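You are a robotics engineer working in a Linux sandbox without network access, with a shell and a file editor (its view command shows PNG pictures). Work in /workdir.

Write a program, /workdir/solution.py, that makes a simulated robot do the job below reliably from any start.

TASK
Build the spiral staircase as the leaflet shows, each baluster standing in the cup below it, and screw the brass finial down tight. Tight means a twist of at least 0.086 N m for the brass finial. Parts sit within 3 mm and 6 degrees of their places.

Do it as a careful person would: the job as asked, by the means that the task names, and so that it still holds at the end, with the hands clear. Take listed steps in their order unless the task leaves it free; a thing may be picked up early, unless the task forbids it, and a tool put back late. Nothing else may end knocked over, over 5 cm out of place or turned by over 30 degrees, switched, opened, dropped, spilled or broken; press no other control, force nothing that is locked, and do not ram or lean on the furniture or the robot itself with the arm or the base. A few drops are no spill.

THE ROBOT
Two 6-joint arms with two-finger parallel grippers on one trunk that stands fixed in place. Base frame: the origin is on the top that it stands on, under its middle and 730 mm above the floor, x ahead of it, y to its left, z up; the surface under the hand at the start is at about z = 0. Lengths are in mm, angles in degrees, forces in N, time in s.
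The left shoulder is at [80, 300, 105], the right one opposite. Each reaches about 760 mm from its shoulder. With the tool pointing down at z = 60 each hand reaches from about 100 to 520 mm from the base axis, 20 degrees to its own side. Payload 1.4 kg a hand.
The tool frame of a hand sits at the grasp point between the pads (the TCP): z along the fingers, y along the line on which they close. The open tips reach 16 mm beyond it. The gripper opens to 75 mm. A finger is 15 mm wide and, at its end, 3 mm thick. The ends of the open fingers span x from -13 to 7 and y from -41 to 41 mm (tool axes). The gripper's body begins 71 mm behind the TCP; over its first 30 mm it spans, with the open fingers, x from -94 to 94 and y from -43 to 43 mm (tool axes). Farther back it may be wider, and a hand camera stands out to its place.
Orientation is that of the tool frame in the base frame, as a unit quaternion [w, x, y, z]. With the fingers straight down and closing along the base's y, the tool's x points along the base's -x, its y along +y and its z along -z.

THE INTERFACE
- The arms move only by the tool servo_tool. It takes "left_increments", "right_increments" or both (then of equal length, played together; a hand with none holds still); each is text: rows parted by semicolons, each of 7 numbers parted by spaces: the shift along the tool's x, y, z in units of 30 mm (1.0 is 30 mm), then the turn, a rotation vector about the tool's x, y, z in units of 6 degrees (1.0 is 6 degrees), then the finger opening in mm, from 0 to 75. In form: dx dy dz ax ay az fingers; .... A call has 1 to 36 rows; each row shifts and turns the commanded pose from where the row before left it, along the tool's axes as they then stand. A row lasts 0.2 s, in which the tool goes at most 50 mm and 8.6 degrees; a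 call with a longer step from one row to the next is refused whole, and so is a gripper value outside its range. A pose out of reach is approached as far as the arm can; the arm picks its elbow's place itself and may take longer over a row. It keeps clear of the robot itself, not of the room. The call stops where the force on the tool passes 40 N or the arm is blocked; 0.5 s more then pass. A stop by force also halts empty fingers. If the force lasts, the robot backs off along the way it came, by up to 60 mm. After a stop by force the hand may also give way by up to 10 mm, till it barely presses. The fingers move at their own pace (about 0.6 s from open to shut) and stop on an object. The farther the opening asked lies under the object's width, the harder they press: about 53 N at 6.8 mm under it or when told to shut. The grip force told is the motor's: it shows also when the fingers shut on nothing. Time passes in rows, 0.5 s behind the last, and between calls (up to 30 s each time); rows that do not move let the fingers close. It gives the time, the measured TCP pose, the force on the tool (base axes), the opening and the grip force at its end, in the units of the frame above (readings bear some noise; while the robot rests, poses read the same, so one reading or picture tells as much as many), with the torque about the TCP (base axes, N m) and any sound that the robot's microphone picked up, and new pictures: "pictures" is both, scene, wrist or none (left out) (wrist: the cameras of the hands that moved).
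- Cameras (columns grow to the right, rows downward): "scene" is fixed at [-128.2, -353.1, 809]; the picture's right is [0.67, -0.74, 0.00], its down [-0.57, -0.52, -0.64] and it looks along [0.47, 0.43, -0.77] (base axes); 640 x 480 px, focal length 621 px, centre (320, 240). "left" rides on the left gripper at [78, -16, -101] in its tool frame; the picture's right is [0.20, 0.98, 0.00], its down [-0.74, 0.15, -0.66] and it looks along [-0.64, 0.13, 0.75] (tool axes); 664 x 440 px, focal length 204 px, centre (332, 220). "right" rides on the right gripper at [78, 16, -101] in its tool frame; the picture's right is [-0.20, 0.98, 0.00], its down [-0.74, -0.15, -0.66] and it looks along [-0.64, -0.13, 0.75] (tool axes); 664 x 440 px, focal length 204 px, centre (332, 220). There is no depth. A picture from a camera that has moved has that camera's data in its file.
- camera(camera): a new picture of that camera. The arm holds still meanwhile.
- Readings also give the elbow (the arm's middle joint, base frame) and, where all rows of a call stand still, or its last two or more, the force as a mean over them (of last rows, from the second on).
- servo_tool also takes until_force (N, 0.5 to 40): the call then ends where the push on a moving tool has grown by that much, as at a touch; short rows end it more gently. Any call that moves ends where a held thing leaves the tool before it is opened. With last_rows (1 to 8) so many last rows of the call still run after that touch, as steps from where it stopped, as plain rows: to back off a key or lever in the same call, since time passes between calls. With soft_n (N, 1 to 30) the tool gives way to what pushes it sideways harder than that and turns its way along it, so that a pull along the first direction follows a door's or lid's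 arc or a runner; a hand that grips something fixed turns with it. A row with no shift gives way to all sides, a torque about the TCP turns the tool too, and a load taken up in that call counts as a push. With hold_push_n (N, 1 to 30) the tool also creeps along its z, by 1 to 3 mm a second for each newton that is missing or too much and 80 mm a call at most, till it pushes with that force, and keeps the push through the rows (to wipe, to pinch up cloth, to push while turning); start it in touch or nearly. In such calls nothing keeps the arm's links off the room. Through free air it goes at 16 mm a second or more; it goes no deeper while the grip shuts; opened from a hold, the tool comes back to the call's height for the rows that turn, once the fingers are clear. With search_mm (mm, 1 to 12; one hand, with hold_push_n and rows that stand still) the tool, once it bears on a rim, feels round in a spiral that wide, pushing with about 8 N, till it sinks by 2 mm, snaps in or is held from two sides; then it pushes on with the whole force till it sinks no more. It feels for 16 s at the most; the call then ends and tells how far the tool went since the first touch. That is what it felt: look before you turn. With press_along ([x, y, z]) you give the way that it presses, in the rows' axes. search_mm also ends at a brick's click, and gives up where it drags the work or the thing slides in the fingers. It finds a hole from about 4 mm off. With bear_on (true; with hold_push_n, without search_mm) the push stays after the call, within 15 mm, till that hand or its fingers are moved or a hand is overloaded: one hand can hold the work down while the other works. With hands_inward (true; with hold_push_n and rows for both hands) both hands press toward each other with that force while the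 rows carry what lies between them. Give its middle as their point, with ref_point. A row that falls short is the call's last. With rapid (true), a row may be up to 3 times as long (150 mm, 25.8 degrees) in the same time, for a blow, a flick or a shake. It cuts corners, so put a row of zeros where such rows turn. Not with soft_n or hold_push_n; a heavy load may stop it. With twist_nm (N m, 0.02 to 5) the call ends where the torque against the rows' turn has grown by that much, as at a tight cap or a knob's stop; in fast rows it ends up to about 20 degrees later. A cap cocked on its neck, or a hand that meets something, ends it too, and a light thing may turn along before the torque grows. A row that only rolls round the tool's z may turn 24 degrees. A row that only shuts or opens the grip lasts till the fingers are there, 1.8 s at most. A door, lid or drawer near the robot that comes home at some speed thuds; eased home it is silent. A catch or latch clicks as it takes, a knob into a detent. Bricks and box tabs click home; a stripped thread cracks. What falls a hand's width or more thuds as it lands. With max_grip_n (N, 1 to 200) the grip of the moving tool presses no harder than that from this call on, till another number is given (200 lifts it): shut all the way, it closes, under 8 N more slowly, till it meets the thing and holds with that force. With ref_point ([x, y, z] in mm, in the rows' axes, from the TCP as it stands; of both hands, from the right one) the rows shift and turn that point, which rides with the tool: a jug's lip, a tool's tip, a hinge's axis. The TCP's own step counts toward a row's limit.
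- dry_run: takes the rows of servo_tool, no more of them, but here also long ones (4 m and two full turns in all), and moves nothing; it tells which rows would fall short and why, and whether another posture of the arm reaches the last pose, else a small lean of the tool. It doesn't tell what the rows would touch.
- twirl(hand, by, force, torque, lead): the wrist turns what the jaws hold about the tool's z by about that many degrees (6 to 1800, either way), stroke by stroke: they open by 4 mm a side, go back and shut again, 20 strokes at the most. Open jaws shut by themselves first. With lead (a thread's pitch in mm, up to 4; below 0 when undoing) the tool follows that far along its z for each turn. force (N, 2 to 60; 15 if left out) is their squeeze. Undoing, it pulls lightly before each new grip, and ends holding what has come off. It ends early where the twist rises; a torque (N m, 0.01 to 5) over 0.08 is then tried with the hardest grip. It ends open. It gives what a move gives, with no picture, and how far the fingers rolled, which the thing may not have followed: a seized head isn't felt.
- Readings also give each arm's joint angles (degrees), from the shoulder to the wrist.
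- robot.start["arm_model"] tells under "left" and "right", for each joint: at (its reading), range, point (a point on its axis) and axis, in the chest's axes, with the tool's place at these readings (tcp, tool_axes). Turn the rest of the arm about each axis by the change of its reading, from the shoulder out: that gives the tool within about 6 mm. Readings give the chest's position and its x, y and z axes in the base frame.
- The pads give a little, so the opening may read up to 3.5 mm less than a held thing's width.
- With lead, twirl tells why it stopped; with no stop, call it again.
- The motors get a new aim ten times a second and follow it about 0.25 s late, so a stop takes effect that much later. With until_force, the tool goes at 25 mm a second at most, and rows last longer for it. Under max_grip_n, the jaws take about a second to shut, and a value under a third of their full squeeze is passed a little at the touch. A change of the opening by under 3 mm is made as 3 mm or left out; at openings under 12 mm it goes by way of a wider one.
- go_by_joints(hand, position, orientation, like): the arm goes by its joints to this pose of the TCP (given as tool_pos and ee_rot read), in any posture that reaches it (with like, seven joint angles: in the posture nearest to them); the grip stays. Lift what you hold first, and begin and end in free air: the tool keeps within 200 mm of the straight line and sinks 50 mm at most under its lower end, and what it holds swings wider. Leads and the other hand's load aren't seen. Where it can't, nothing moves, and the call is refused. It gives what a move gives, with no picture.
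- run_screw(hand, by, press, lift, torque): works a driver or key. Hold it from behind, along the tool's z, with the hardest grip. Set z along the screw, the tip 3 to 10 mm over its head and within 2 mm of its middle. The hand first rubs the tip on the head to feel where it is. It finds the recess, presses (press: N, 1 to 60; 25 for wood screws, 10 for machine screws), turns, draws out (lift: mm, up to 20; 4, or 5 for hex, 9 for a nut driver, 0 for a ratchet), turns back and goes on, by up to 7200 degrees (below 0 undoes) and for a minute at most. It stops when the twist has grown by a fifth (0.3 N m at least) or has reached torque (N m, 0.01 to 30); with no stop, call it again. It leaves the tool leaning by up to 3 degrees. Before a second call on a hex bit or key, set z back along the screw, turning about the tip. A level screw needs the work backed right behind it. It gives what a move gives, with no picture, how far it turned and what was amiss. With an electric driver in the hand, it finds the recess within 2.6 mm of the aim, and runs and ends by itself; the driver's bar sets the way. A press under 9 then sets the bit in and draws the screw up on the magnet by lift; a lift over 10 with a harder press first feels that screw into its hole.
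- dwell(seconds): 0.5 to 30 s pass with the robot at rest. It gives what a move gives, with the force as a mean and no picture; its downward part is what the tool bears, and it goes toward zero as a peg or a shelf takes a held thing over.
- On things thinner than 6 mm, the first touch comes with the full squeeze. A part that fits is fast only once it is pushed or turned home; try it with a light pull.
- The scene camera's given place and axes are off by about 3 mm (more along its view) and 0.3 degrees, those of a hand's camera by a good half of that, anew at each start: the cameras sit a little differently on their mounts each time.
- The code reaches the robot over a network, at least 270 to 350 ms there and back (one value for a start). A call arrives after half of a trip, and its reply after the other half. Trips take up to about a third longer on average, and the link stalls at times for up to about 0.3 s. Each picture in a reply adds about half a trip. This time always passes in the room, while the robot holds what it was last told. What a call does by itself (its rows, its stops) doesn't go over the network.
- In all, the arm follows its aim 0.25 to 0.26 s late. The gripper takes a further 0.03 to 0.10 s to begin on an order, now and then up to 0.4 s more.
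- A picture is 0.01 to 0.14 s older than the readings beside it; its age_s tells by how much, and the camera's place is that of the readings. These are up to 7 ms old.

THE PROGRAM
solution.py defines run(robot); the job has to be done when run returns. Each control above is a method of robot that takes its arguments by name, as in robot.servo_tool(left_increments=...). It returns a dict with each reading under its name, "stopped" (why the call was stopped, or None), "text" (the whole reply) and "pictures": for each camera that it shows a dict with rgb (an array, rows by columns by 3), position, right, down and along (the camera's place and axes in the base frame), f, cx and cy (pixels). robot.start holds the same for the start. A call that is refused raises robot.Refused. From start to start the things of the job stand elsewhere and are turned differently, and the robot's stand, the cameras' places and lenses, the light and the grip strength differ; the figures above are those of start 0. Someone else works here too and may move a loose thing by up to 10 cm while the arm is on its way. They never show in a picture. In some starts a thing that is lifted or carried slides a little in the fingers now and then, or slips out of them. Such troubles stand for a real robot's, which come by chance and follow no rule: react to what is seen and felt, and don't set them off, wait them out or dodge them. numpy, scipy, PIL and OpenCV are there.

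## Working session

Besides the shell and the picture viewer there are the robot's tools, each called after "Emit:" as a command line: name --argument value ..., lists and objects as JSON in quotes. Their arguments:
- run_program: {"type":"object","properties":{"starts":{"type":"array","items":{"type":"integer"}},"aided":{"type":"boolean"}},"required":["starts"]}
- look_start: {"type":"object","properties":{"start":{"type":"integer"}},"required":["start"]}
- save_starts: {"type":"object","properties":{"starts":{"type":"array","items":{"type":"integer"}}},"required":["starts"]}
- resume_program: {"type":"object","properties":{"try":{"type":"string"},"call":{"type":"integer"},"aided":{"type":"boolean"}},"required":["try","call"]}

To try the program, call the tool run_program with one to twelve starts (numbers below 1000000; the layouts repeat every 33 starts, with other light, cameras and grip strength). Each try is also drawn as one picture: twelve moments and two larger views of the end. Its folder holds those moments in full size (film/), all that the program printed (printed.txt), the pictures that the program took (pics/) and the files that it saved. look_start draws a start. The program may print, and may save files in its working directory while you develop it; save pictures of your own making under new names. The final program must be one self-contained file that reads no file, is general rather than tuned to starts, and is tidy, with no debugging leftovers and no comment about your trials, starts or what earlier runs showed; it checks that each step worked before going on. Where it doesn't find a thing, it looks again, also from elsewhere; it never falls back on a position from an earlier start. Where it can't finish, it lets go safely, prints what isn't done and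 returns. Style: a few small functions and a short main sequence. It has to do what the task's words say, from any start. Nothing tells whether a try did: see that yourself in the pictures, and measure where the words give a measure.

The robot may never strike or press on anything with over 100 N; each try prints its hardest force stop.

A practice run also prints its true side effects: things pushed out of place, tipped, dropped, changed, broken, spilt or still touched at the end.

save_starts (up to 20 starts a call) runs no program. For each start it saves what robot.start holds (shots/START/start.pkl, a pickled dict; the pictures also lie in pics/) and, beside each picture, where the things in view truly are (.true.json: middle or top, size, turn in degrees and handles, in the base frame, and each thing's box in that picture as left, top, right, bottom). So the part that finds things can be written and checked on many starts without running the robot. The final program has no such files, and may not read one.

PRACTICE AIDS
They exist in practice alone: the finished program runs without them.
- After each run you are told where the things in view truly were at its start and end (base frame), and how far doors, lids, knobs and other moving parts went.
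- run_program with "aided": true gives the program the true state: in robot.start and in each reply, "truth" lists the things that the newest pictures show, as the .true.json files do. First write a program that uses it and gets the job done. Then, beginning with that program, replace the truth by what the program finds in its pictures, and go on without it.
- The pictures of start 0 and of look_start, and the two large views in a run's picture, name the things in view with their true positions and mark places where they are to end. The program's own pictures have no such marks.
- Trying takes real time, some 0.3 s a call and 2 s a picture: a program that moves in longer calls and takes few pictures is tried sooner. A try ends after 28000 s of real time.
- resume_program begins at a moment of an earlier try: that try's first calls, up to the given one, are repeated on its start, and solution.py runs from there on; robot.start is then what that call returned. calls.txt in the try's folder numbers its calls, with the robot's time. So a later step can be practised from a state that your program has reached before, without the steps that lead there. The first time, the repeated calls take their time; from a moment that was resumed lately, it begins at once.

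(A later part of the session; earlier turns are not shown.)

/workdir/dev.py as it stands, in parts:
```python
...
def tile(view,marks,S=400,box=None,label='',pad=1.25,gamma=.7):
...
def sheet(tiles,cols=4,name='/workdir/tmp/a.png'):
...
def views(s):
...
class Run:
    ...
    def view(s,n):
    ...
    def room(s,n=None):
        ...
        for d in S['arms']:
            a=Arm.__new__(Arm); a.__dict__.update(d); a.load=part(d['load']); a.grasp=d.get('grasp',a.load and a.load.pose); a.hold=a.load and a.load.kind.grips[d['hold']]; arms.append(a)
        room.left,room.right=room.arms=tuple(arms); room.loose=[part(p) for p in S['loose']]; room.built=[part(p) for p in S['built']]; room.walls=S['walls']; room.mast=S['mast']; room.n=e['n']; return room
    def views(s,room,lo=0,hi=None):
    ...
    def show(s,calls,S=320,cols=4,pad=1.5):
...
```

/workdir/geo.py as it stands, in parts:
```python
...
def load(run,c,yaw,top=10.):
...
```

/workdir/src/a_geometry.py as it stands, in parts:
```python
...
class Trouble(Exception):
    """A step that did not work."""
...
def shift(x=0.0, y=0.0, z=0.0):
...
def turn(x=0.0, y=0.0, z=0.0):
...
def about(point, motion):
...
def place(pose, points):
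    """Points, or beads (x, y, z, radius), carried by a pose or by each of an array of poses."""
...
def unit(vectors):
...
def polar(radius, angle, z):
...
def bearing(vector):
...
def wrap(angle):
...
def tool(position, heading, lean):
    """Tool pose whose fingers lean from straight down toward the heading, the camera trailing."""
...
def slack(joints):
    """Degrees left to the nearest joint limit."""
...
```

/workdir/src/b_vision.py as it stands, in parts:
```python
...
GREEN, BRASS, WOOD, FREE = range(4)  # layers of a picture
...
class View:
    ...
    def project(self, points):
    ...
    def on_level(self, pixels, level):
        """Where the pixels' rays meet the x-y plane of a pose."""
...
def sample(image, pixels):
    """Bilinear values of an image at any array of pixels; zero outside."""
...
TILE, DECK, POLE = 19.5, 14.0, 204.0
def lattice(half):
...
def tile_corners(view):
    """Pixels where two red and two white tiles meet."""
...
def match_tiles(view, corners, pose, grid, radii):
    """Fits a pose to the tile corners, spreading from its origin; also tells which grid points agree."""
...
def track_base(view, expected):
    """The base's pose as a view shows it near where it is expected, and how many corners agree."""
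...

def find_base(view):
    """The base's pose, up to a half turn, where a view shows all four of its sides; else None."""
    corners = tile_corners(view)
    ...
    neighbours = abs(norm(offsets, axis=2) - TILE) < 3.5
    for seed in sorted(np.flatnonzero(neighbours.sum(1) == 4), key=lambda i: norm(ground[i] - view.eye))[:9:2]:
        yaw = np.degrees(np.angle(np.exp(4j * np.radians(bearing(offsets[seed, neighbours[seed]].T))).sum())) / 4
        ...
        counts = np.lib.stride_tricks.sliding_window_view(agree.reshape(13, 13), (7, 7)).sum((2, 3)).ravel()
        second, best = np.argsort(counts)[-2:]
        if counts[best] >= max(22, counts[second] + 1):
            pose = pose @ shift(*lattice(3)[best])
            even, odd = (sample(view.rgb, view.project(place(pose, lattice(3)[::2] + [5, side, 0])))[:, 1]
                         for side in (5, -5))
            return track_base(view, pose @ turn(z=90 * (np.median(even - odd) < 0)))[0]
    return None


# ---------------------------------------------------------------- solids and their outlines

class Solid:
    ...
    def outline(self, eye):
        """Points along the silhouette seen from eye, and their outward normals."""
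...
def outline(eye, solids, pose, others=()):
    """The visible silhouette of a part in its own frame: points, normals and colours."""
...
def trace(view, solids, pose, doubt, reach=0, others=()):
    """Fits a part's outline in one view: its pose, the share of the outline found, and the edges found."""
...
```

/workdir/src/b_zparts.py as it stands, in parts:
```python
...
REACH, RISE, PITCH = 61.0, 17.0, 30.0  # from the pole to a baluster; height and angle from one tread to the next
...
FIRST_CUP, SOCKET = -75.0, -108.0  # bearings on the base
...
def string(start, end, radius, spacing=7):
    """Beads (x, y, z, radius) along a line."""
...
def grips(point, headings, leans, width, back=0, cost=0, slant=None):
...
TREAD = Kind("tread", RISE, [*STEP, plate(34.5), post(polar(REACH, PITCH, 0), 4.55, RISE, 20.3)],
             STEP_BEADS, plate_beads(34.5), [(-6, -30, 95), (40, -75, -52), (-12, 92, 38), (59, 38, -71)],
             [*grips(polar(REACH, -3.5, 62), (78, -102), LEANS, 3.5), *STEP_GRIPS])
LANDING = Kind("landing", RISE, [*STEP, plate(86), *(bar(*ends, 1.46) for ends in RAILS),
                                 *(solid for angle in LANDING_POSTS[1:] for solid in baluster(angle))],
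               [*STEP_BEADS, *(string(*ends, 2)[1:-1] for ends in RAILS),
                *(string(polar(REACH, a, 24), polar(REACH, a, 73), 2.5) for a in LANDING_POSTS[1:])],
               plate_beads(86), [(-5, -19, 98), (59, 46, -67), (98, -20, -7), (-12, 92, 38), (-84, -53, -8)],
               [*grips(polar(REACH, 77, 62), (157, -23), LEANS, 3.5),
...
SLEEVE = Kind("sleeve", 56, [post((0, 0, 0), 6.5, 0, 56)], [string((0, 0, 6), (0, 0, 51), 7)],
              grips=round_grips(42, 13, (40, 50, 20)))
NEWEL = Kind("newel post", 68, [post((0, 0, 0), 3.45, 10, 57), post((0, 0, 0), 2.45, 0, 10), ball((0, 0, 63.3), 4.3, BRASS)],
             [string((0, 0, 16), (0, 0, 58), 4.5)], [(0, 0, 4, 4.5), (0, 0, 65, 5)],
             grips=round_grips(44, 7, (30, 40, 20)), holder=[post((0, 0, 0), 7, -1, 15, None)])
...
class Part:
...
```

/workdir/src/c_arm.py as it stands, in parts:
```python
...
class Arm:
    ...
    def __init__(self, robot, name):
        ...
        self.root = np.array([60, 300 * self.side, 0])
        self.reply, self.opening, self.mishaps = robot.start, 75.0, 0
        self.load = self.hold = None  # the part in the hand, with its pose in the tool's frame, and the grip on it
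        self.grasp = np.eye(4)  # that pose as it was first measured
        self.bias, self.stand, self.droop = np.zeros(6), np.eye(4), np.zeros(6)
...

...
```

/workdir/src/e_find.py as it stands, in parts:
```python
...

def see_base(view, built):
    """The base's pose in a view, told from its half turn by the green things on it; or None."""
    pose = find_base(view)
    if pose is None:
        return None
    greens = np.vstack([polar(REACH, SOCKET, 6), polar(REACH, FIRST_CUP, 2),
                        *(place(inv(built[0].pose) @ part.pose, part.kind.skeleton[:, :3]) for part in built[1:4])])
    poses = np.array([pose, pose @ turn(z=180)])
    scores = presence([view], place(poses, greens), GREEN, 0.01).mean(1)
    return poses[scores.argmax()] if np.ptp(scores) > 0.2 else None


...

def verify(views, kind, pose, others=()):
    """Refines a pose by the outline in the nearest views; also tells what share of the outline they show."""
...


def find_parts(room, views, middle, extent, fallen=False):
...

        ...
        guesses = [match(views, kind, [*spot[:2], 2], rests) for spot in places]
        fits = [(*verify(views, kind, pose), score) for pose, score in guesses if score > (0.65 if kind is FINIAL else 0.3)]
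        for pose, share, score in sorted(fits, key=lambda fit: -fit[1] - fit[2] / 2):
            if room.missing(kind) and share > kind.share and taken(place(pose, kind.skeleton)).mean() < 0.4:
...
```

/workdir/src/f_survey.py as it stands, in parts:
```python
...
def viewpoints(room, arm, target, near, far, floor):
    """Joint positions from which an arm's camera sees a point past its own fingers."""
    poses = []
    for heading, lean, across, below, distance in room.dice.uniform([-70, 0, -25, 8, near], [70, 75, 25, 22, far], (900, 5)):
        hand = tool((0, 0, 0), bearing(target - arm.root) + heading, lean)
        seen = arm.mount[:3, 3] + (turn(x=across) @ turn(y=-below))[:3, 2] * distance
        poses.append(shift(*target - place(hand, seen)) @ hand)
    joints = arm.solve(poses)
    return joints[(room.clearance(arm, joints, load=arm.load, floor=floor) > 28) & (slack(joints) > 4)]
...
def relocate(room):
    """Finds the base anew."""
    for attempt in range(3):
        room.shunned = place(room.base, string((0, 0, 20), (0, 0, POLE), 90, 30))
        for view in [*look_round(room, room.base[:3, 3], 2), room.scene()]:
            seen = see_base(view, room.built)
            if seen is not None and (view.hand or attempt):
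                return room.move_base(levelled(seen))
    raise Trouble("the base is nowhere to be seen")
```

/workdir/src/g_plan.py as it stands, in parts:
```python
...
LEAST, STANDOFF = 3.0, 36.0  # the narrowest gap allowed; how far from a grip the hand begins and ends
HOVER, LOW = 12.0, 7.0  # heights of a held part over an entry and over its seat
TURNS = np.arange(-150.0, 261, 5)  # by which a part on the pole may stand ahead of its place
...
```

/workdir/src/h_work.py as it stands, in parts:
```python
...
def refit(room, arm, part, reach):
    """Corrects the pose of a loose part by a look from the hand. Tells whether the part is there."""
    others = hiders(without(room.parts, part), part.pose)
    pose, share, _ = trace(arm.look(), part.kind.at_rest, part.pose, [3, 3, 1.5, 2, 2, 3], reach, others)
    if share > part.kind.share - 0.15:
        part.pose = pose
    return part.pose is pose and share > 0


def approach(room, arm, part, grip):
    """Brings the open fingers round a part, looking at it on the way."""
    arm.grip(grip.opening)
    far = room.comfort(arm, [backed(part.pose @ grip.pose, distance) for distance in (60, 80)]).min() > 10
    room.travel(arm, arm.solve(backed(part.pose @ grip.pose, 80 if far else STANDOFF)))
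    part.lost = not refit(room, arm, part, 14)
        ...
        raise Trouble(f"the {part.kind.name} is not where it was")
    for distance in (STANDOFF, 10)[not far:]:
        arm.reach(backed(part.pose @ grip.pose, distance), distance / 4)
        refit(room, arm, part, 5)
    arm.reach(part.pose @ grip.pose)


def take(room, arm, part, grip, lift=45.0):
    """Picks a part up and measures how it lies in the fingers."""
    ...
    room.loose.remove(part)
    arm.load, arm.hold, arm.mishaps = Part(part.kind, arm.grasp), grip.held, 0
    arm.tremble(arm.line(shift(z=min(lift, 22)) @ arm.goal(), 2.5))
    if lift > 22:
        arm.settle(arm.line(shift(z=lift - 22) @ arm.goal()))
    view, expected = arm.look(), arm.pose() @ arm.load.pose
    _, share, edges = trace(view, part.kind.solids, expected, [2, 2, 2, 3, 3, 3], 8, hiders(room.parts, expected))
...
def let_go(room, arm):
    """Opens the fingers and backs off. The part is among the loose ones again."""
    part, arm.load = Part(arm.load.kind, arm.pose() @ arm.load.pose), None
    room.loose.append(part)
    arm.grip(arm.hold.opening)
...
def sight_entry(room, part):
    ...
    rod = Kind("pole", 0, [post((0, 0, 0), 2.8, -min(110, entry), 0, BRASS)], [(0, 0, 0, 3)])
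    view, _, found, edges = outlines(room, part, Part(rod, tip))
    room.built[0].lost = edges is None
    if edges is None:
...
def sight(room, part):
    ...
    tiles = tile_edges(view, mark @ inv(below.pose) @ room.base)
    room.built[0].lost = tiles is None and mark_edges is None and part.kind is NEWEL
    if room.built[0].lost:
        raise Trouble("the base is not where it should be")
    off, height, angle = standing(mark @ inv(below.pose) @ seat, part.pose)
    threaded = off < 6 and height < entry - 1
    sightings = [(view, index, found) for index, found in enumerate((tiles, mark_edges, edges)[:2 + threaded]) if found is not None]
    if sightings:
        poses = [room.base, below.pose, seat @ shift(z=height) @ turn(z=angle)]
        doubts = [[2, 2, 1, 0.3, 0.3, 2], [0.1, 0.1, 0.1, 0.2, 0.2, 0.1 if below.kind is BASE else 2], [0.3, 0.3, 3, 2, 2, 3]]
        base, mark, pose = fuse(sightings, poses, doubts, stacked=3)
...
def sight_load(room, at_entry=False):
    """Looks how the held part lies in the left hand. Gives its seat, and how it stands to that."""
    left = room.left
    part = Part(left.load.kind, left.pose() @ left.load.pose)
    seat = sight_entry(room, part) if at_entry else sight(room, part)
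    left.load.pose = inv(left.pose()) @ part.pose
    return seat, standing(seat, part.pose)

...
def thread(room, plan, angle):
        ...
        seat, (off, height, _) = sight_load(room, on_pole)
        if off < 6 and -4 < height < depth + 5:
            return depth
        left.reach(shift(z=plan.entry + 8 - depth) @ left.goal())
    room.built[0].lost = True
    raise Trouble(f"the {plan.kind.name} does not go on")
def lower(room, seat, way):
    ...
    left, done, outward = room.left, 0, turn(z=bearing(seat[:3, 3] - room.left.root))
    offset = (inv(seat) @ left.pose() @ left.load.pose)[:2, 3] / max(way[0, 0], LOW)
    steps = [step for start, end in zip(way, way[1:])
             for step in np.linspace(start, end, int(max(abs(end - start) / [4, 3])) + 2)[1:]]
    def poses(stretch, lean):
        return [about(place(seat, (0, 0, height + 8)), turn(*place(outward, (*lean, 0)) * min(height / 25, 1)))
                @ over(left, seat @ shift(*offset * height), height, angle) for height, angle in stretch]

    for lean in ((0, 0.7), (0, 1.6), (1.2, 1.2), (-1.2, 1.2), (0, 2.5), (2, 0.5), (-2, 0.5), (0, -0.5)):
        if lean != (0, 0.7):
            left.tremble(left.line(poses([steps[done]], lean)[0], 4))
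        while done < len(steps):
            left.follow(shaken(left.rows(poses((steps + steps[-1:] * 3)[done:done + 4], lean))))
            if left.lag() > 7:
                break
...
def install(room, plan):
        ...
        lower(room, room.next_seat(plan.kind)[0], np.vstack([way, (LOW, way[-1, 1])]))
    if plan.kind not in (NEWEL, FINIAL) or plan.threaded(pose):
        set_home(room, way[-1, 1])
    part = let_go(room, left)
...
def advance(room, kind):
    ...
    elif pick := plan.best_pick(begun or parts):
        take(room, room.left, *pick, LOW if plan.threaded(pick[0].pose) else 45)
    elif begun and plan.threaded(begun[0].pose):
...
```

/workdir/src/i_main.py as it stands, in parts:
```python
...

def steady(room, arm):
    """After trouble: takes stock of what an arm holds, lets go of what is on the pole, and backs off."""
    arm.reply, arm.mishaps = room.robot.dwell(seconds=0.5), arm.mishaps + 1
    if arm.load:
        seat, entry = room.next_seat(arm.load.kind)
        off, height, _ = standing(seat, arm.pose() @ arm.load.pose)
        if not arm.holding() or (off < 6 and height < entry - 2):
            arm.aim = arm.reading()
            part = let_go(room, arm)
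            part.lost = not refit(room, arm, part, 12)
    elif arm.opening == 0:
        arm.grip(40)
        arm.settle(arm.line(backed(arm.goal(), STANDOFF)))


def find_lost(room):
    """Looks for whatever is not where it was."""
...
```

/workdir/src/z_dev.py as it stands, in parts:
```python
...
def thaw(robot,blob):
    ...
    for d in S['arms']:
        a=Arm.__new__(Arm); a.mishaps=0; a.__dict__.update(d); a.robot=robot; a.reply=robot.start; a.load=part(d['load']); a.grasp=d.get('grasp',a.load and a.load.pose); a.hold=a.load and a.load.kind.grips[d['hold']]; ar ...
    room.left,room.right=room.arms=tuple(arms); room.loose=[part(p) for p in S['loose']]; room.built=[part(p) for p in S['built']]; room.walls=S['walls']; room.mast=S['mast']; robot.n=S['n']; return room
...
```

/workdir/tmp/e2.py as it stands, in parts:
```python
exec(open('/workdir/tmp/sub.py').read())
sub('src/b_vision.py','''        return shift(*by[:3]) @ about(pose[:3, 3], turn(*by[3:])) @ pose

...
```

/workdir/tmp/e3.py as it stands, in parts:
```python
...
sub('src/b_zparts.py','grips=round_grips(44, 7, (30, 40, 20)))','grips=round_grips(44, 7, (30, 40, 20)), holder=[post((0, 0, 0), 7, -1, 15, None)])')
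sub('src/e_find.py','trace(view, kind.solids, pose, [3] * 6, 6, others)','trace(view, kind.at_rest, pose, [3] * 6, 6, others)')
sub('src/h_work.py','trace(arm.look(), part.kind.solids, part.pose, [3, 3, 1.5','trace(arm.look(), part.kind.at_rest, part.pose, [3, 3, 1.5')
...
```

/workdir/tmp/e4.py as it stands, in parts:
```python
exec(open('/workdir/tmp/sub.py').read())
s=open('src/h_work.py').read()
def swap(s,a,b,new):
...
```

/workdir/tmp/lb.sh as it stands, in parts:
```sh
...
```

View /workdir/tmp/a.png

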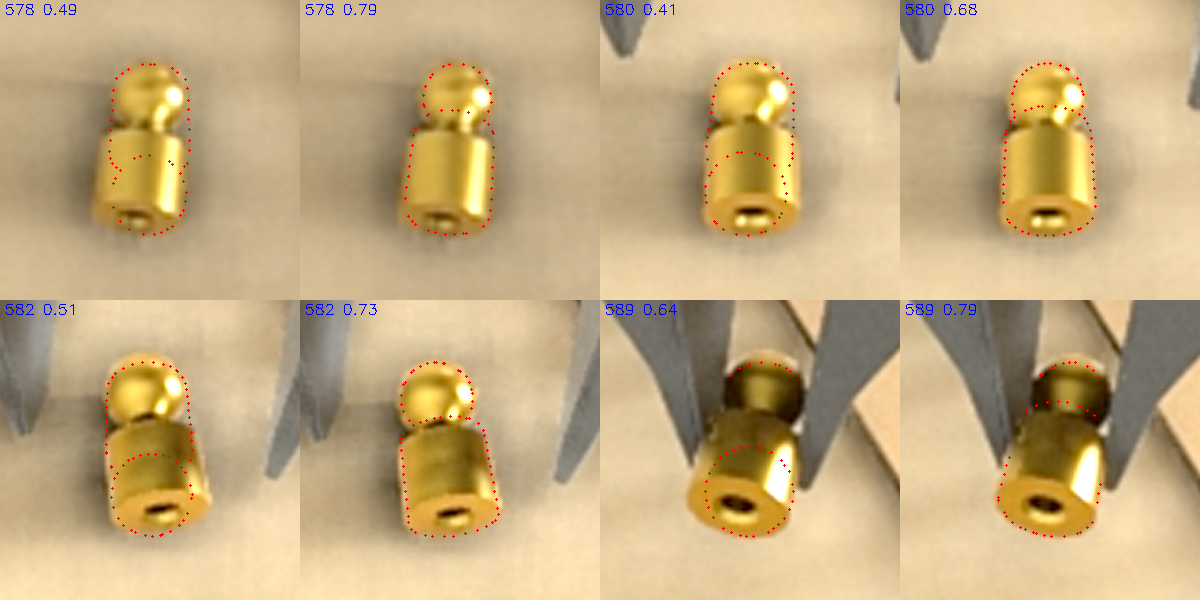

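```bash
cd /workdir; cp -r src bak/src_031; cat tmp/sub.py; cat > tmp/e1.py <<'E'
import sys; sys.path.insert(0,'/workdir/tmp')
from sub import sub
sub('src/b_vision.py','''def find_base(view):
    """The base's pose, up to a half turn, where a view shows all four of its sides; else None."""''','''def base_guesses(view):
    """The poses of the base that the tiles in a view allow."""''')
sub('src/b_vision.py','''        second, best = np.argsort(counts)[-2:]
        if counts[best] >= max(22, counts[second] + 1):
            pose = pose @ shift(*lattice(3)[best])
            even, odd = (sample(view.rgb, view.project(place(pose, lattice(3)[::2] + [5, side, 0])))[:, 1]
                         for side in (5, -5))
            return track_base(view, pose @ turn(z=90 * (np.median(even - odd) < 0)))[0]
    return None
''','''        if counts.max() >= 16:
            even, odd = (sample(view.rgb, view.project(place(pose, lattice(6)[::2][agree[::2]] + [5, side, 0])))[:, 1]
                         for side in (5, -5))
            return [pose @ shift(*lattice(3)[i]) @ turn(z=90 * (i + (np.median(even - odd) < 0)) + half)
                    for i in np.flatnonzero(counts == counts.max()) for half in (0, 180)]
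    return []
''')
sub('src/e_find.py','''    """The base's pose in a view, told from its half turn by the green things on it; or None."""
    pose = find_base(view)
    if pose is None:
        return None
    greens = np.vstack([polar(REACH, SOCKET, 6), polar(REACH, FIRST_CUP, 2),
                        *(place(inv(built[0].pose) @ part.pose, part.kind.skeleton[:, :3]) for part in built[1:4])])
    poses = np.array([pose, pose @ turn(z=180)])
    scores = presence([view], place(poses, greens), GREEN, 0.01).mean(1)
    return poses[scores.argmax()] if np.ptp(scores) > 0.2 else None
''','''    """The base's pose in a view: of those that its tiles allow, the one that the green things on it fit; or None."""
    poses = np.array(base_guesses(view))
    if not len(poses):
        return None
    greens = np.vstack([polar(REACH, SOCKET, 6), polar(REACH, FIRST_CUP, 2),
                        *(place(inv(built[0].pose) @ part.pose, part.kind.skeleton[:, :3]) for part in built[1:10])])
    scores = presence([view], place(poses, greens), GREEN, 0.01).mean(1)
    return track_base(view, poses[scores.argmax()])[0] if np.ptp(np.sort(scores)[-2:]) > 0.2 else None
''')
E
python tmp/e1.py; cat > tmp/s2.py <<'E'
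import sys; sys.path.insert(0,'/workdir')
from dev import *
for run,lo,hi in (('029_start26',596,700),('029_start3',625,760),('029_start7',372,450),('029_start18',391,409),('029_start0',0,60),('029_start14',0,60),('029_start10',0,60)):
    R=Run(run); room=R.room(max(lo-3,1)); res=[]
    for v in R.views(room,lo,hi):
        built=room.built if lo else []
        G=np.array(base_guesses(v)); s=see_base(v,built)
        T=[t for t in R.V[v.n]['truth'] if 'base' in t['name']]
        if s is None: res.append('%d%s:%d-'%(v.n[0],v.n[1][0],len(G)))
        elif T: res.append('%d%s:%d(%.0f,%.0f)'%(v.n[0],v.n[1][0],len(G),norm(s[:2,3]-T[0]['centre'][:2]),wrap(bearing(s[:3,0])-T[0]['yaw'])))
    print(run,' '.join(res))
E
OMP_NUM_THREADS=1 python tmp/s2.py | cut -c1-900
```

```text
def sub(f,a,b,n=1):
    f='/workdir/src/'+f if '/' not in f else f
    s=open(f).read(); assert s.count(a)==n,(f,a,s.count(a)); open(f,'w').write(s.replace(a,b))
029_start26 600l:0- 603l:0- 609l:0- 613l:0- 620l:0- 623l:2(9,-0) 631l:0- 634l:0- 641l:0- 645l:0- 652l:0- 656l:0- 664l:0- 667l:0- 673l:0- 677l:0- 685l:0- 689l:0- 698l:0-
029_start3 627l:0- 632l:0- 635l:0- 642l:2(8,1) 646l:0- 653l:0- 656l:4(8,1) 665l:0- 668l:0- 675l:0- 679l:0- 686l:0- 689l:2(9,1) 698l:10(8,1) 702l:0- 709l:0- 713l:0- 720l:0- 723l:0- 732l:0- 735l:2(8,1) 742l:0- 745l:0- 752l:0- 756l:0-
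029_start7 376l:0- 379l:0- 385l:0- 388l:0- 394l:0- 397l:0- 405l:0- 408l:0- 414l:0- 417l:10(2,0) 423l:0- 426l:0- 434l:0- 437l:0- 443l:0- 446l:0-
029_start18 394l:8(10,-0) 397l:6- 403l:0- 406l:2(10,-0)
029_start0 2l:4- 3r:0- 16l:2(2,-0) 19l:0- 24r:0- 27r:2(1,-0) 30r:0- 35l:4(3,-0) 39l:2(1,-0) 42l:2(2,-0) 45l:2(2,0) 48l:2(1,-0) 51l:2(1,-0) 54l:2(1,-0) 57l:2(2,-0) 60l:2(2,-0)
029_start14 2l:4- 3r:0- 16l:2(3,0) 19l:0- 22l:2(5,0) 27r:0- 30r:2(5,0) 33r:0- 38l:2(4,0) 42l:2(4,0) 45l:2(4,0) 48l:2(4,0) 51l:0- 54l:2(5,0) 57l:2(4,0) 60l:2(4,0)
029_start10 2l:2(1,-0) 3r:0- 16l:2(2,-0) 19l:0- 24r:0- 27r:2(3,0) 30r:0- 35l:4(2,-0) 39l:0- 42l:2(4,0) 45l:2(3,-0) 48l:2(4,-0) 51l:2(2,-0) 54l:2(3,-0) 57l:2(3,-0) 60l:2(3,-0)
```

```bash
cd /workdir; cat > tmp/s3.py <<'E'
import sys; sys.path.insert(0,'/workdir')
from dev import *
out=[]
for run,ns in (('029_start26',(600,603,609,613)),('029_start7',(376,379,385,388))):
    R=Run(run); room=R.room(ns[0]-5)
    for v in R.views(room,ns[0],ns[-1]):
        c=tile_corners(v); u=v.project(place(room.base,np.vstack([lattice(4),[[0,0,100]]])))
        out.append(tile(v,[(u,None),(c,CYAN)],320,label='%d %d'%(v.n[0],len(c)),pad=1.5))
sheet(out,4)
E
python tmp/s3.py
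```

```text
(no output)
```

View /workdir/tmp/a.png

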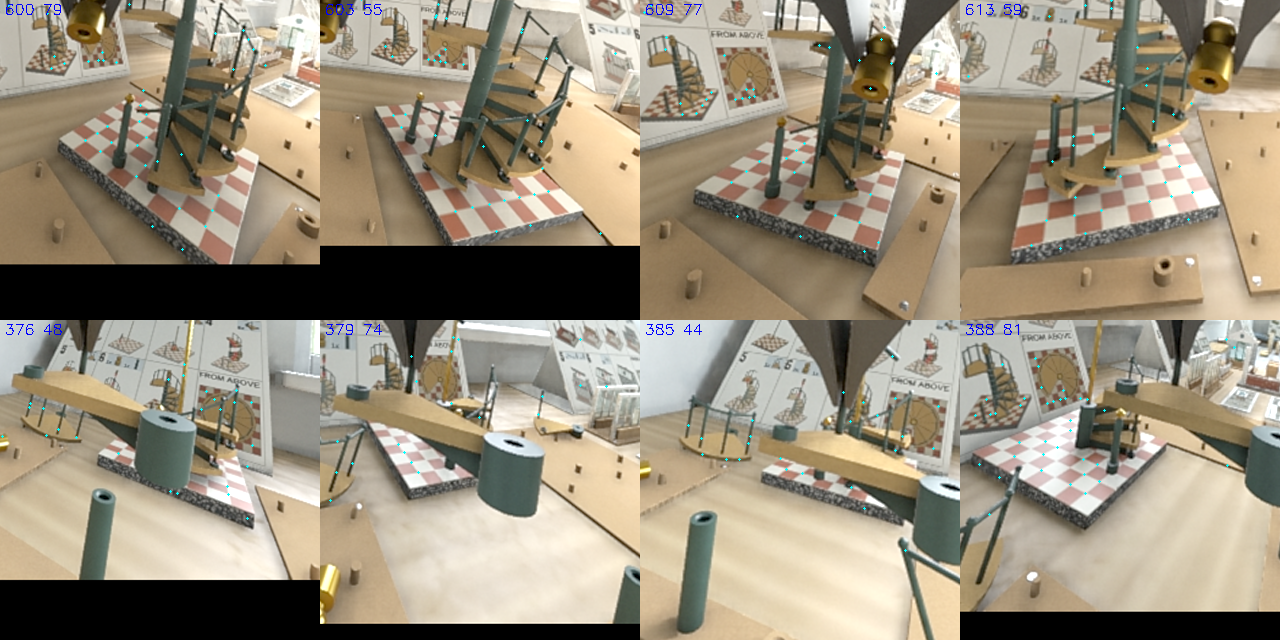

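```bash
cd /workdir; cat > tmp/e2.py <<'E'
import sys,re; sys.path.insert(0,'/workdir/tmp')
from sub import sub
s=open('src/b_vision.py').read()
a=s.index('def base_guesses'); b=s.index('# ---------------------------------------------------------------- solids and their outlines')
s=s[:a]+'''def base_guesses(view, near):
    """The poses of the base that the tiles in a view allow, seeking from those nearest to a point."""
    corners = tile_corners(view)
    ground = view.on_level(corners, shift(z=DECK))
    offsets = ground[None] - ground[:, None]
    neighbours = abs(norm(offsets, axis=2) - TILE) < 3.5
    yaws = (np.exp(4j * np.arctan2(offsets[..., 1], offsets[..., 0])) * neighbours).sum(1)
    seeds = sorted(np.flatnonzero(abs(yaws) > 2.6), key=lambda i: norm(ground[i] - near) - 30 * abs(yaws[i]))
    for seed in seeds[:9:2]:
        pose, agree = match_tiles(view, corners, shift(*ground[seed]) @ turn(z=np.degrees(np.angle(yaws[seed])) / 4), lattice(6),
                                  [(1.5, 4), (2.5, 2), (3.5, 1.5), (5, 1), (9, 1), (9, 0.5)])
        counts = np.lib.stride_tricks.sliding_window_view(agree.reshape(13, 13), (7, 7)).sum((2, 3)).ravel()
        if counts.max() >= 12:
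            even, odd = (sample(view.rgb, view.project(place(pose, lattice(6)[::2][agree[::2]] + [5, side, 0])))[:, 1]
                         for side in (5, -5))
            return [pose @ shift(*lattice(3)[i]) @ turn(z=90 * (i + (np.median(even - odd) < 0)) + half)
                    for i in np.flatnonzero(counts == counts.max()) for half in (0, 180)], counts.max()
    return [], 0


'''+s[b:]
open('src/b_vision.py','w').write(s)
sub('src/e_find.py','''def see_base(view, built):''','''def see_base(view, built, least=20):''')
sub('src/e_find.py','''    poses = np.array(base_guesses(view))
    if not len(poses):
        return None
''','''    poses, corners = base_guesses(view, view.eye)
    if corners < least:
        return None
''')
sub('src/e_find.py','place(poses, greens)','place(np.array(poses), greens)')
E
python tmp/e2.py; sed -i 's/G=np.array(base_guesses(v)); s=see_base(v,built)/G,c=base_guesses(v,v.eye); s=see_base(v,built,12)/; s/%d%s:%d-.%(v.n\[0\],v.n\[1\]\[0\],len(G))/%d%s:%d,%d-'"'"'%(v.n[0],v.n[1][0],len(G),c)/; s/:%d(%.0f,%.0f).%(v.n\[0\],v.n\[1\]\[0\],len(G),/:%d,%d(%.0f,%.0f)'"'"'%(v.n[0],v.n[1][0],len(G),c,/' tmp/s2.py; OMP_NUM_THREADS=1 python tmp/s2.py | cut -c1-900
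```

```text
029_start26 600l:6,14(9,-0) 603l:0,0- 609l:0,0- 613l:0,0- 620l:4,14(9,-0) 623l:2,19(9,-0) 631l:8,13(8,-0) 634l:0,0- 641l:0,0- 645l:0,0- 652l:2,13(8,-0) 656l:4,13- 664l:2,15(9,-0) 667l:0,0- 673l:2,14(9,-0) 677l:2,12(8,-0) 685l:0,0- 689l:2,16(9,-0) 698l:0,0-
029_start3 627l:0,0- 632l:2,12(8,1) 635l:2,12(9,0) 642l:2,16(8,1) 646l:0,0- 653l:0,0- 656l:4,20(8,1) 665l:0,0- 668l:0,0- 675l:0,0- 679l:10,13(8,1) 686l:10,13(9,1) 689l:2,16(9,1) 698l:10,16(8,1) 702l:2,12(9,1) 709l:12,13(10,1) 713l:2,18(8,1) 720l:0,0- 723l:2,13(9,1) 732l:10,15(10,1) 735l:2,20(8,1) 742l:0,0- 745l:2,14(7,1) 752l:0,0- 756l:2,12(7,1)
029_start7 376l:0,0- 379l:0,0- 385l:0,0- 388l:4,14(2,-0) 394l:0,0- 397l:0,0- 405l:0,0- 408l:0,0- 414l:0,0- 417l:10,16(2,-0) 423l:0,0- 426l:2,16(3,-0) 434l:0,0- 437l:0,0- 443l:0,0- 446l:0,0-
029_start18 394l:8,16(10,-0) 397l:6,17- 403l:0,0- 406l:2,27(10,-0)
029_start0 2l:4,29- 3r:0,0- 16l:2,39(2,-0) 19l:0,0- 24r:0,0- 27r:2,23(1,-0) 30r:0,0- 35l:4,16(3,-0) 39l:2,34(1,-0) 42l:2,38(2,-0) 45l:2,34(2,0) 48l:2,32(1,-0) 51l:2,41(1,-0) 54l:2,39(1,-0) 57l:2,39(2,-0) 60l:2,39(2,-0)
029_start14 2l:4,31- 3r:0,0- 16l:2,43(3,0) 19l:2,19(4,0) 22l:2,41(5,0) 27r:0,0- 30r:2,29(5,0) 33r:0,0- 38l:2,41(4,0) 42l:2,41(4,0) 45l:2,42(4,0) 48l:2,43(4,0) 51l:8,17(3,0) 54l:2,41(5,0) 57l:2,38(4,0) 60l:2,42(4,0)
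029_start10 2l:2,37(1,-0) 3r:0,0- 16l:2,41(2,-0) 19l:0,0- 24r:0,0- 27r:2,33(3,0) 30r:0,0- 35l:4,25(2,-0) 39l:2,25(4,-0) 42l:2,43(4,0) 45l:2,42(3,-0) 48l:2,35(4,-0) 51l:2,43(2,-0) 54l:2,41(3,-0) 57l:2,39(3,-0) 60l:2,42(3,-0)
```

```bash
cd /workdir; cat > tmp/e3.py <<'E'
import sys,re; sys.path.insert(0,'/workdir/tmp')
from sub import sub
sub('b_vision.py','''def base_guesses(view, near):
    """The poses of the base that the tiles in a view allow, seeking from those nearest to a point."""''','''def base_guesses(view):
    """The poses of the base that the tiles in a view allow, and how many of their corners show."""''')
sub('b_vision.py','norm(ground[i] - near)','norm(ground[i] - view.eye)')
sub('e_find.py','base_guesses(view, view.eye)','base_guesses(view)')
# the finial's direction
sub('e_find.py','''def verify(views''','''def either_way(kind, pose):
    """The pose and, for a finial that lies on the table, its reverse: from afar they look alike."""
    return [pose, pose @ about((0, 0, kind.height / 2), turn(x=180))][:1 + (kind is FINIAL and abs(pose[2, 2]) < 0.7)]


def verify(views''')
sub('e_find.py','''        fits = [(*verify(views, kind, pose), score) for pose, score in guesses if score > (0.65 if kind is FINIAL else 0.3)]
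''','''        fits = [(*verify(views, kind, pose), score) for guess, score in guesses if score > (0.65 if kind is FINIAL else 0.3)
                for pose in either_way(kind, guess)]
''')
sub('h_work.py','''    others = hiders(without(room.parts, part), part.pose)
    pose, share, _ = trace(arm.look(), part.kind.at_rest, part.pose, [3, 3, 1.5, 2, 2, 3], reach, others)
    if share > part.kind.share - 0.15:
        part.pose = pose
    return part.pose is pose and share > 0
''','''    view, others = arm.look(), hiders(without(room.parts, part), part.pose)
    fits = [trace(view, part.kind.at_rest, guess, [3, 3, 1.5, 2, 2, 3], reach, others) for guess in either_way(part.kind, part.pose)]
    pose, share, _ = fits[fits[-1][1] > fits[0][1] + 0.07]
    there = share > part.kind.share - 0.15
    part.pose = pose if there else part.pose
    return there
''')
sub('h_work.py','''    arm.grip(grip.opening)
    far = room''','''    arm.grip(grip.opening)
    axis = part.pose[:3, 2]
    far = room''')
sub('h_work.py','''    for distance in (STANDOFF, 10)[not far:]:
        arm.reach(backed(part.pose @ grip.pose, distance), distance / 4)
        refit(room, arm, part, 5)
    arm.reach(part.pose @ grip.pose)
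''','''    for distance in (STANDOFF, 10, 0)[not far:]:
        if axis @ part.pose[:3, 2] < 0:
            raise Trouble(f"the {part.kind.name} lies the other way round")
        arm.reach(backed(part.pose @ grip.pose, distance), max(distance / 4, 2))
        if distance:
            refit(room, arm, part, 5)
''')
# on the pole
sub('c_arm.py','''self.reply, self.opening, self.mishaps = robot.start, 75.0, 0
''','''self.reply, self.opening, self.mishaps = robot.start, 75.0, 0
        self.threaded = False  # whether what it holds is on the pole or in its socket
''')
sub('h_work.py','''def take(room, arm, part, grip, lift=45.0):''','''def take(room, arm, part, grip, threaded=False):''')
sub('h_work.py','''    arm.load, arm.hold, arm.mishaps = Part(part.kind, arm.grasp), grip.held, 0
    arm.tremble(arm.line(shift(z=min(lift, 22)) @ arm.goal(), 2.5))
    if lift > 22:
        arm.settle(arm.line(shift(z=lift - 22) @ arm.goal()))
''','''    arm.load, arm.hold, arm.threaded, arm.mishaps = Part(part.kind, arm.grasp), grip.held, threaded, 0
    arm.tremble(arm.line(shift(z=LOW if threaded else LIFT / 2) @ arm.goal(), 2.5))
    if not threaded:
        arm.settle(arm.line(shift(z=LIFT / 2) @ arm.goal()))
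''')
sub('g_plan.py','''HOVER, LOW = 12.0, 7.0  # heights of a held part over an entry and over its seat''','''LIFT, HOVER, LOW = 45.0, 12.0, 7.0  # heights of a held part over the table, over an entry and over its seat''')
sub('g_plan.py','lift=45.0','lift=LIFT')
sub('h_work.py','''    part, arm.load = Part(arm.load.kind, arm.pose() @ arm.load.pose), None
''','''    part, arm.load, arm.threaded = Part(arm.load.kind, arm.pose() @ arm.load.pose), None, False
''')
sub('h_work.py','''take(room, room.left, *pick, LOW if plan.threaded(pick[0].pose) else 45)''','''take(room, room.left, *pick, plan.threaded(pick[0].pose))''')
sub('h_work.py','''    view, _, found, edges = outlines(room, part, Part(rod, tip))
''','''    hand = room.left.pose()
    in_front = [(part.kind.solids, part.pose), (hand_solids(round(room.left.width())), hand)]
    if len(outline((hand @ room.left.mount)[:3, 3], rod.solids, tip, in_front)[0]) < 25:
        return sight(room, part)
    view, _, found, edges = outlines(room, part, Part(rod, tip))
''')
sub('h_work.py','''    room.built[0].lost = tiles is None and mark_edges is None and part.kind is NEWEL
    if room.built[0].lost:
        raise Trouble("the base is not where it should be")
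    off, height, angle = standing(mark @ inv(below.pose) @ seat, part.pose)
    threaded = off < 6 and height < entry - 1
''','''    off, height, angle = standing(mark @ inv(below.pose) @ seat, part.pose)
    threaded = room.left.threaded or (off < 6 and height < entry - 1)
    room.built[0].lost = not threaded and mark_edges is None and (tiles is None or part.kind is not NEWEL)
    if room.built[0].lost:
        raise Trouble("the base is not where it should be")
''')
sub('h_work.py','''        if off < 6 and -4 < height < depth + 5:
            return depth
''','''        if off < 6 and -4 < height < depth + 5:
            left.threaded, left.mishaps = True, 0
            return depth
''')
sub('h_work.py','''    offset = (inv(seat) @ left.pose() @ left.load.pose)[:2, 3] / max(way[0, 0], LOW)
''','''    offset = (inv(seat) @ left.pose() @ left.load.pose)[:2, 3]
''')
sub('h_work.py','''@ over(left, seat @ shift(*offset * height), height, angle) for height, angle in stretch]''','''@ over(left, seat @ shift(*offset * min(height / max(way[0, 0], 25), 1)), height, angle) for height, angle in stretch]''')
sub('h_work.py','''    for lean in ((0, 0.7), (0, 1.6), (1.2, 1.2), (-1.2, 1.2), (0, 2.5), (2, 0.5), (-2, 0.5), (0, -0.5)):
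        if lean != (0, 0.7):
''','''    for tries, lean in enumerate([(0, 0.7), (0, 1.6), (1.2, 1.2), (-1.2, 1.2), (0, 2.5), (2, 0.5), (-2, 0.5), (0, -0.5)]):
        if tries:
''')
sub('h_work.py','left.lag() > 7:','left.lag() > 8:')
sub('h_work.py','''    left = room.left
    pose = left.pose() @ left.load.pose
    cost, way = plan.way_down(left.hold, pose if plan.threaded(pose) else None)
    if plan.threaded(pose):
''','''    left, begun = room.left, room.left.threaded
    if begun and left.mishaps:
        sight_load(room)
    pose = left.pose() @ left.load.pose
    cost, way = plan.way_down(left.hold, pose if begun else None)
    if begun:
''')
sub('h_work.py','''or plan.threaded(pose):
        set_home''','''or begun:
        set_home''')
s=open('src/i_main.py').read(); a=s.index('def steady'); b=s.index('def find_lost')
s=s[:a]+'''def steady(room, arm):
    """After trouble: lets go of what has slipped or will not move on the pole, or else backs off."""
    arm.reply, arm.mishaps = room.robot.dwell(seconds=0.5), arm.mishaps + 1
    if arm.load and (not arm.holding() or (arm.threaded and arm.mishaps > 3)):
        arm.aim = arm.reading()
        part = let_go(room, arm)
        part.lost = not refit(room, arm, part, 12)
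    elif arm.load and not arm.threaded and arm.goal()[2, 3] < 320:
        arm.settle(arm.line(shift(z=25) @ arm.goal()))
    elif not arm.load and arm.opening == 0:
        arm.grip(40)
        arm.settle(arm.line(backed(arm.goal(), STANDOFF)))


'''+s[b:]
s=s.replace('''            if arm.load:
                set_aside(room, arm)
''','''            if arm.load:
                (let_go if arm.threaded else set_aside)(room, arm)
''')
open('src/i_main.py','w').write(s)
# looking past a load
sub('f_survey.py','''    """Joint positions from which an arm's camera sees a point past its own fingers."""
    poses = []
    for heading, lean, across, below, distance in room.dice.uniform([-70, 0, -25, 8, near], [70, 75, 25, 22, far], (900, 5)):
        hand = tool((0, 0, 0), bearing(target - arm.root) + heading, lean)
        seen = arm.mount[:3, 3] + (turn(x=across) @ turn(y=-below))[:3, 2] * distance
        poses.append(shift(*target - place(hand, seen)) @ hand)
''','''    """Joint positions from which an arm's camera sees a point past its own fingers and what they hold."""
    poses, eye, wide = [], arm.mount[:3, 3], 40 if arm.load else 25
    held = unit(arm.load.beads()[:, :3] - eye) if arm.load else np.empty((0, 3))
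    for heading, lean, across, below, distance in room.dice.uniform([-70, 0, -wide, 8, near], [70, 75, wide, wide - 3, far], (900, 5)):
        hand, ray = tool((0, 0, 0), bearing(target - arm.root) + heading, lean), (turn(x=across) @ turn(y=-below))[:3, 2]
        if (held @ ray < 0.955).all():
            poses.append(shift(*target - place(hand, eye + ray * distance)) @ hand)
''')
sub('f_survey.py','joints = arm.solve(poses)','joints = arm.solve(np.reshape(poses, (-1, 4, 4)))')
s=open('src/f_survey.py').read(); a=s.index('    for attempt in range(3):')
s=s[:a]+'''    room.shunned = place(room.base, string((0, 0, 20), (0, 0, POLE), 90, 30))
    for arm in room.arms:
        for view in tour(room, arm, lambda: room.base[:3, 3], 6):
            seen = see_base(view, room.built, 12)
            if seen is not None:
                return room.move_base(levelled(seen))
        room.park(arm)
    raise Trouble("the base is nowhere to be seen")


'''
open('src/f_survey.py','w').write(s)
sub('z_dev.py','a.mishaps=0;','a.mishaps=0; a.threaded=False;')
E
python tmp/e3.py; sed -i 's/a=Arm.__new__(Arm); a.__dict__.update(d)/a=Arm.__new__(Arm); a.threaded=False; a.mishaps=0; a.__dict__.update(d)/' dev.py; cat > tmp/s4.py <<'E'
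import sys; sys.path.insert(0,'/workdir')
from dev import *
R=Run('029_start7'); room=R.room(1); a=room.left
for kind in (TREAD,LANDING,SLEEVE,NEWEL,FINIAL):
    res=[]
    for g in [g for g in kind.grips if g.held is g][::4]:
        a.load=Part(kind,inv(g.pose)); res.append(len(viewpoints(room,a,room.base[:3,3],170,400,HIGH)))
    print(kind.name,res)
a.load=None; print(len(viewpoints(room,a,room.base[:3,3],170,400,HIGH)))
E
OMP_NUM_THREADS=1 python tmp/s4.py | cut -c1-400; tmp/lb.sh 029_start0 322 345 170; tmp/lb.sh 029_start10 352 374 170
```

```text
tread [18, 22, 5, 5, 14, 9, 13, 12, 6, 10, 72, 68, 43, 67, 92, 40, 64, 92, 52, 58, 20, 49, 20, 9, 70, 21, 20, 80, 37, 33, 55, 7, 27, 43, 10]
landing [16, 14, 4, 7, 8, 13, 4, 7, 10, 13, 7, 7, 14, 10, 3, 3, 8, 10, 8, 9, 8, 5, 55, 78, 41, 54, 79, 30, 62, 91, 35, 58, 16, 42, 17, 4, 49, 3, 1, 39, 5, 8, 49, 7, 20, 31, 12]
sleeve [48, 42, 69, 68]
newel post [35, 44, 73, 67]
finial [79, 86, 60, 81]
143
333 found; missing []
333 found; missing []
333 take left tread@[374. 126. 64.] h-210/-20 7.0
334 Trouble: the left arm finds no free way.
334 steady left
335 steady right
336 take left tread@[374. 126. 64.] h-210/-20 7.0
337 Trouble: the left arm finds no free way.
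337 steady left
338 steady right
339 take left tread@[374. 126. 64.] h-210/-20 7.0
340 Trouble: the left arm finds no free way.
340 steady left
341 steady right
342 take left tread@[374. 126. 64.] h-210/-20 7.0
343 Trouble: the left arm finds no free way.
343 steady left
344 steady right
352 sight [0.1 1.2 128.6] a-10.3 hand[-0. 1.5 -0.3][2. 0.2 -0.8] w2.9 lag[0.3 0.4 3.] Lt0.83 Lr0.88
352 lower [415.7 131.1 82.] ..
355 sight [-0. 0. 128.5] a-8.8 hand[-0. 0.6 -0.4][2.3 0.2 0.2] w2.9 lag[0.5 1.2 4.3] Lt0.79 Lt0.00
359 sight [0. -0. 126.4] a-9.4 hand[-0. -0.2 -0.3][1.7 0.3 0.6] w2.9 lag[0.8 0.3 1.5] Lt0.84 Lt0.00
363 sight [-0. 0. 125.7] a-9.3 hand[0.1 -1.1 -0.4][1.3 0.1 1.1] w2.9 lag[0.7 1. 0.8] Lt0.84 Lt0.00
366 Trouble: the tread sticks on the pole.
366 steady left
370 steady right
371 Trouble: the tread on the pole is out of reach.
371 steady left
372 steady right
373 Trouble: the tread on the pole is out of reach.
373 steady left
374 steady right
```

```bash
cd /workdir; tmp/lb.sh 029_start0 280 333 170 | grep -v found; cat > tmp/s5.py <<'E'
import sys; sys.path.insert(0,'/workdir')
from dev import *
R=Run('029_start0'); room=R.room(333); a=room.left; room.failures=Counter(); room.shunned=()
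part=[p for p in room.loose if abs(place(inv(room.base),p.middle())[:2]).max()<75][0]
plan=Plan(room,TREAD,without(room.parts,part)); print(standing(plan.seat,part.pose))
c=plan.retaking(part.pose)[0]
for i in np.argsort(c)[:5]: print(i,c[i])
g=TREAD.grips[c.argmin()]; a.opening=g.opening
for d in (0,36,60,80,120): q=a.solve(backed(part.pose@g.pose,d)); print(d,q.round(),room.clearance(a,q),room.clearance(a,q,parts=without(room.parts,part)),slack(q))
for d in (36,80):
    try: print(d,room.route(a,a.solve(backed(part.pose@g.pose,d)),20).round())
    except Trouble as e: print(d,e)
E
OMP_NUM_THREADS=1 python tmp/s5.py | cut -c1-200
```

```text
283 sight [1.3 1.1 156.8] a-30.2 hand[0.6 -0.8 2.][0.7 -0.1 -0.3] w2.7 lag[1. -1.1 -1.9] Lt0.89 Lr0.87
288 sight [0.3 1. 141.4] a-29.7 hand[0.6 -0.9 2.][0.6 -0. 0.] w2.7 lag[0.8 0.1 -1.7] Lt0.88 Lr0.95
288 lower [373.8 127.3 65.] ..
294 sight [-0.1 0.1 114.] a-20.4 hand[0.6 -1.4 1.9][0.7 -0.1 0.6] w2.7 lag[0.4 -0. -1.7] Lt0.87 Lt0.64
301 sight [-0.3 0. 85.6] a-10.8 hand[0.6 -1.2 1.8][0.7 -0.2 0.5] w2.7 lag[-0.7 -0.3 0.2] Lt0.83 Lt0.83
306 sight [-0.2 0.1 86.] a-10.3 hand[0.6 -1.5 1.9][0.7 -0.1 0.5] w2.7 lag[0.6 0.4 0.8] Lt0.85 Lt0.71
309 Trouble: the tread sticks on the pole.
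309 steady left
311 !! servo_tool None {'heard': 'thud'}
313 steady right
314 search tread [374.8 76.6 204.2]
333 take left tread@[374. 126. 64.] h-210/-20 7.0
(np.float64(0.773192039515796), np.float64(-0.9138110615817538), np.float64(-19.454550166465054))
80 62.27810215711333
0 inf
2 inf
1 inf
4 inf
0 [14. 23. 91. 69. 71. 78.] [3.] [5.78] 19.203016051016306
36 [13. 23. 84. 77. 72. 77.] [12.02] [12.02] 10.949855904582677
60 [12. 23. 78. 83. 72. 77.] [11.79] [11.79] 5.228829079898475
80 [12. 24. 72. 88. 72. 76.] [-99.] [-99.] 0.2545219341574807
120 [11. 27. 58. 99. 72. 75.] [-99.] [-99.] -10.693159896905541
36 the left arm finds no free way
80 [[-22. -34. 101.  76.  89.   1.]
 [-21. -22.  82.  73.  89.   2.]
 [ 12.  24.  72.  88.  72.  76.]]
```

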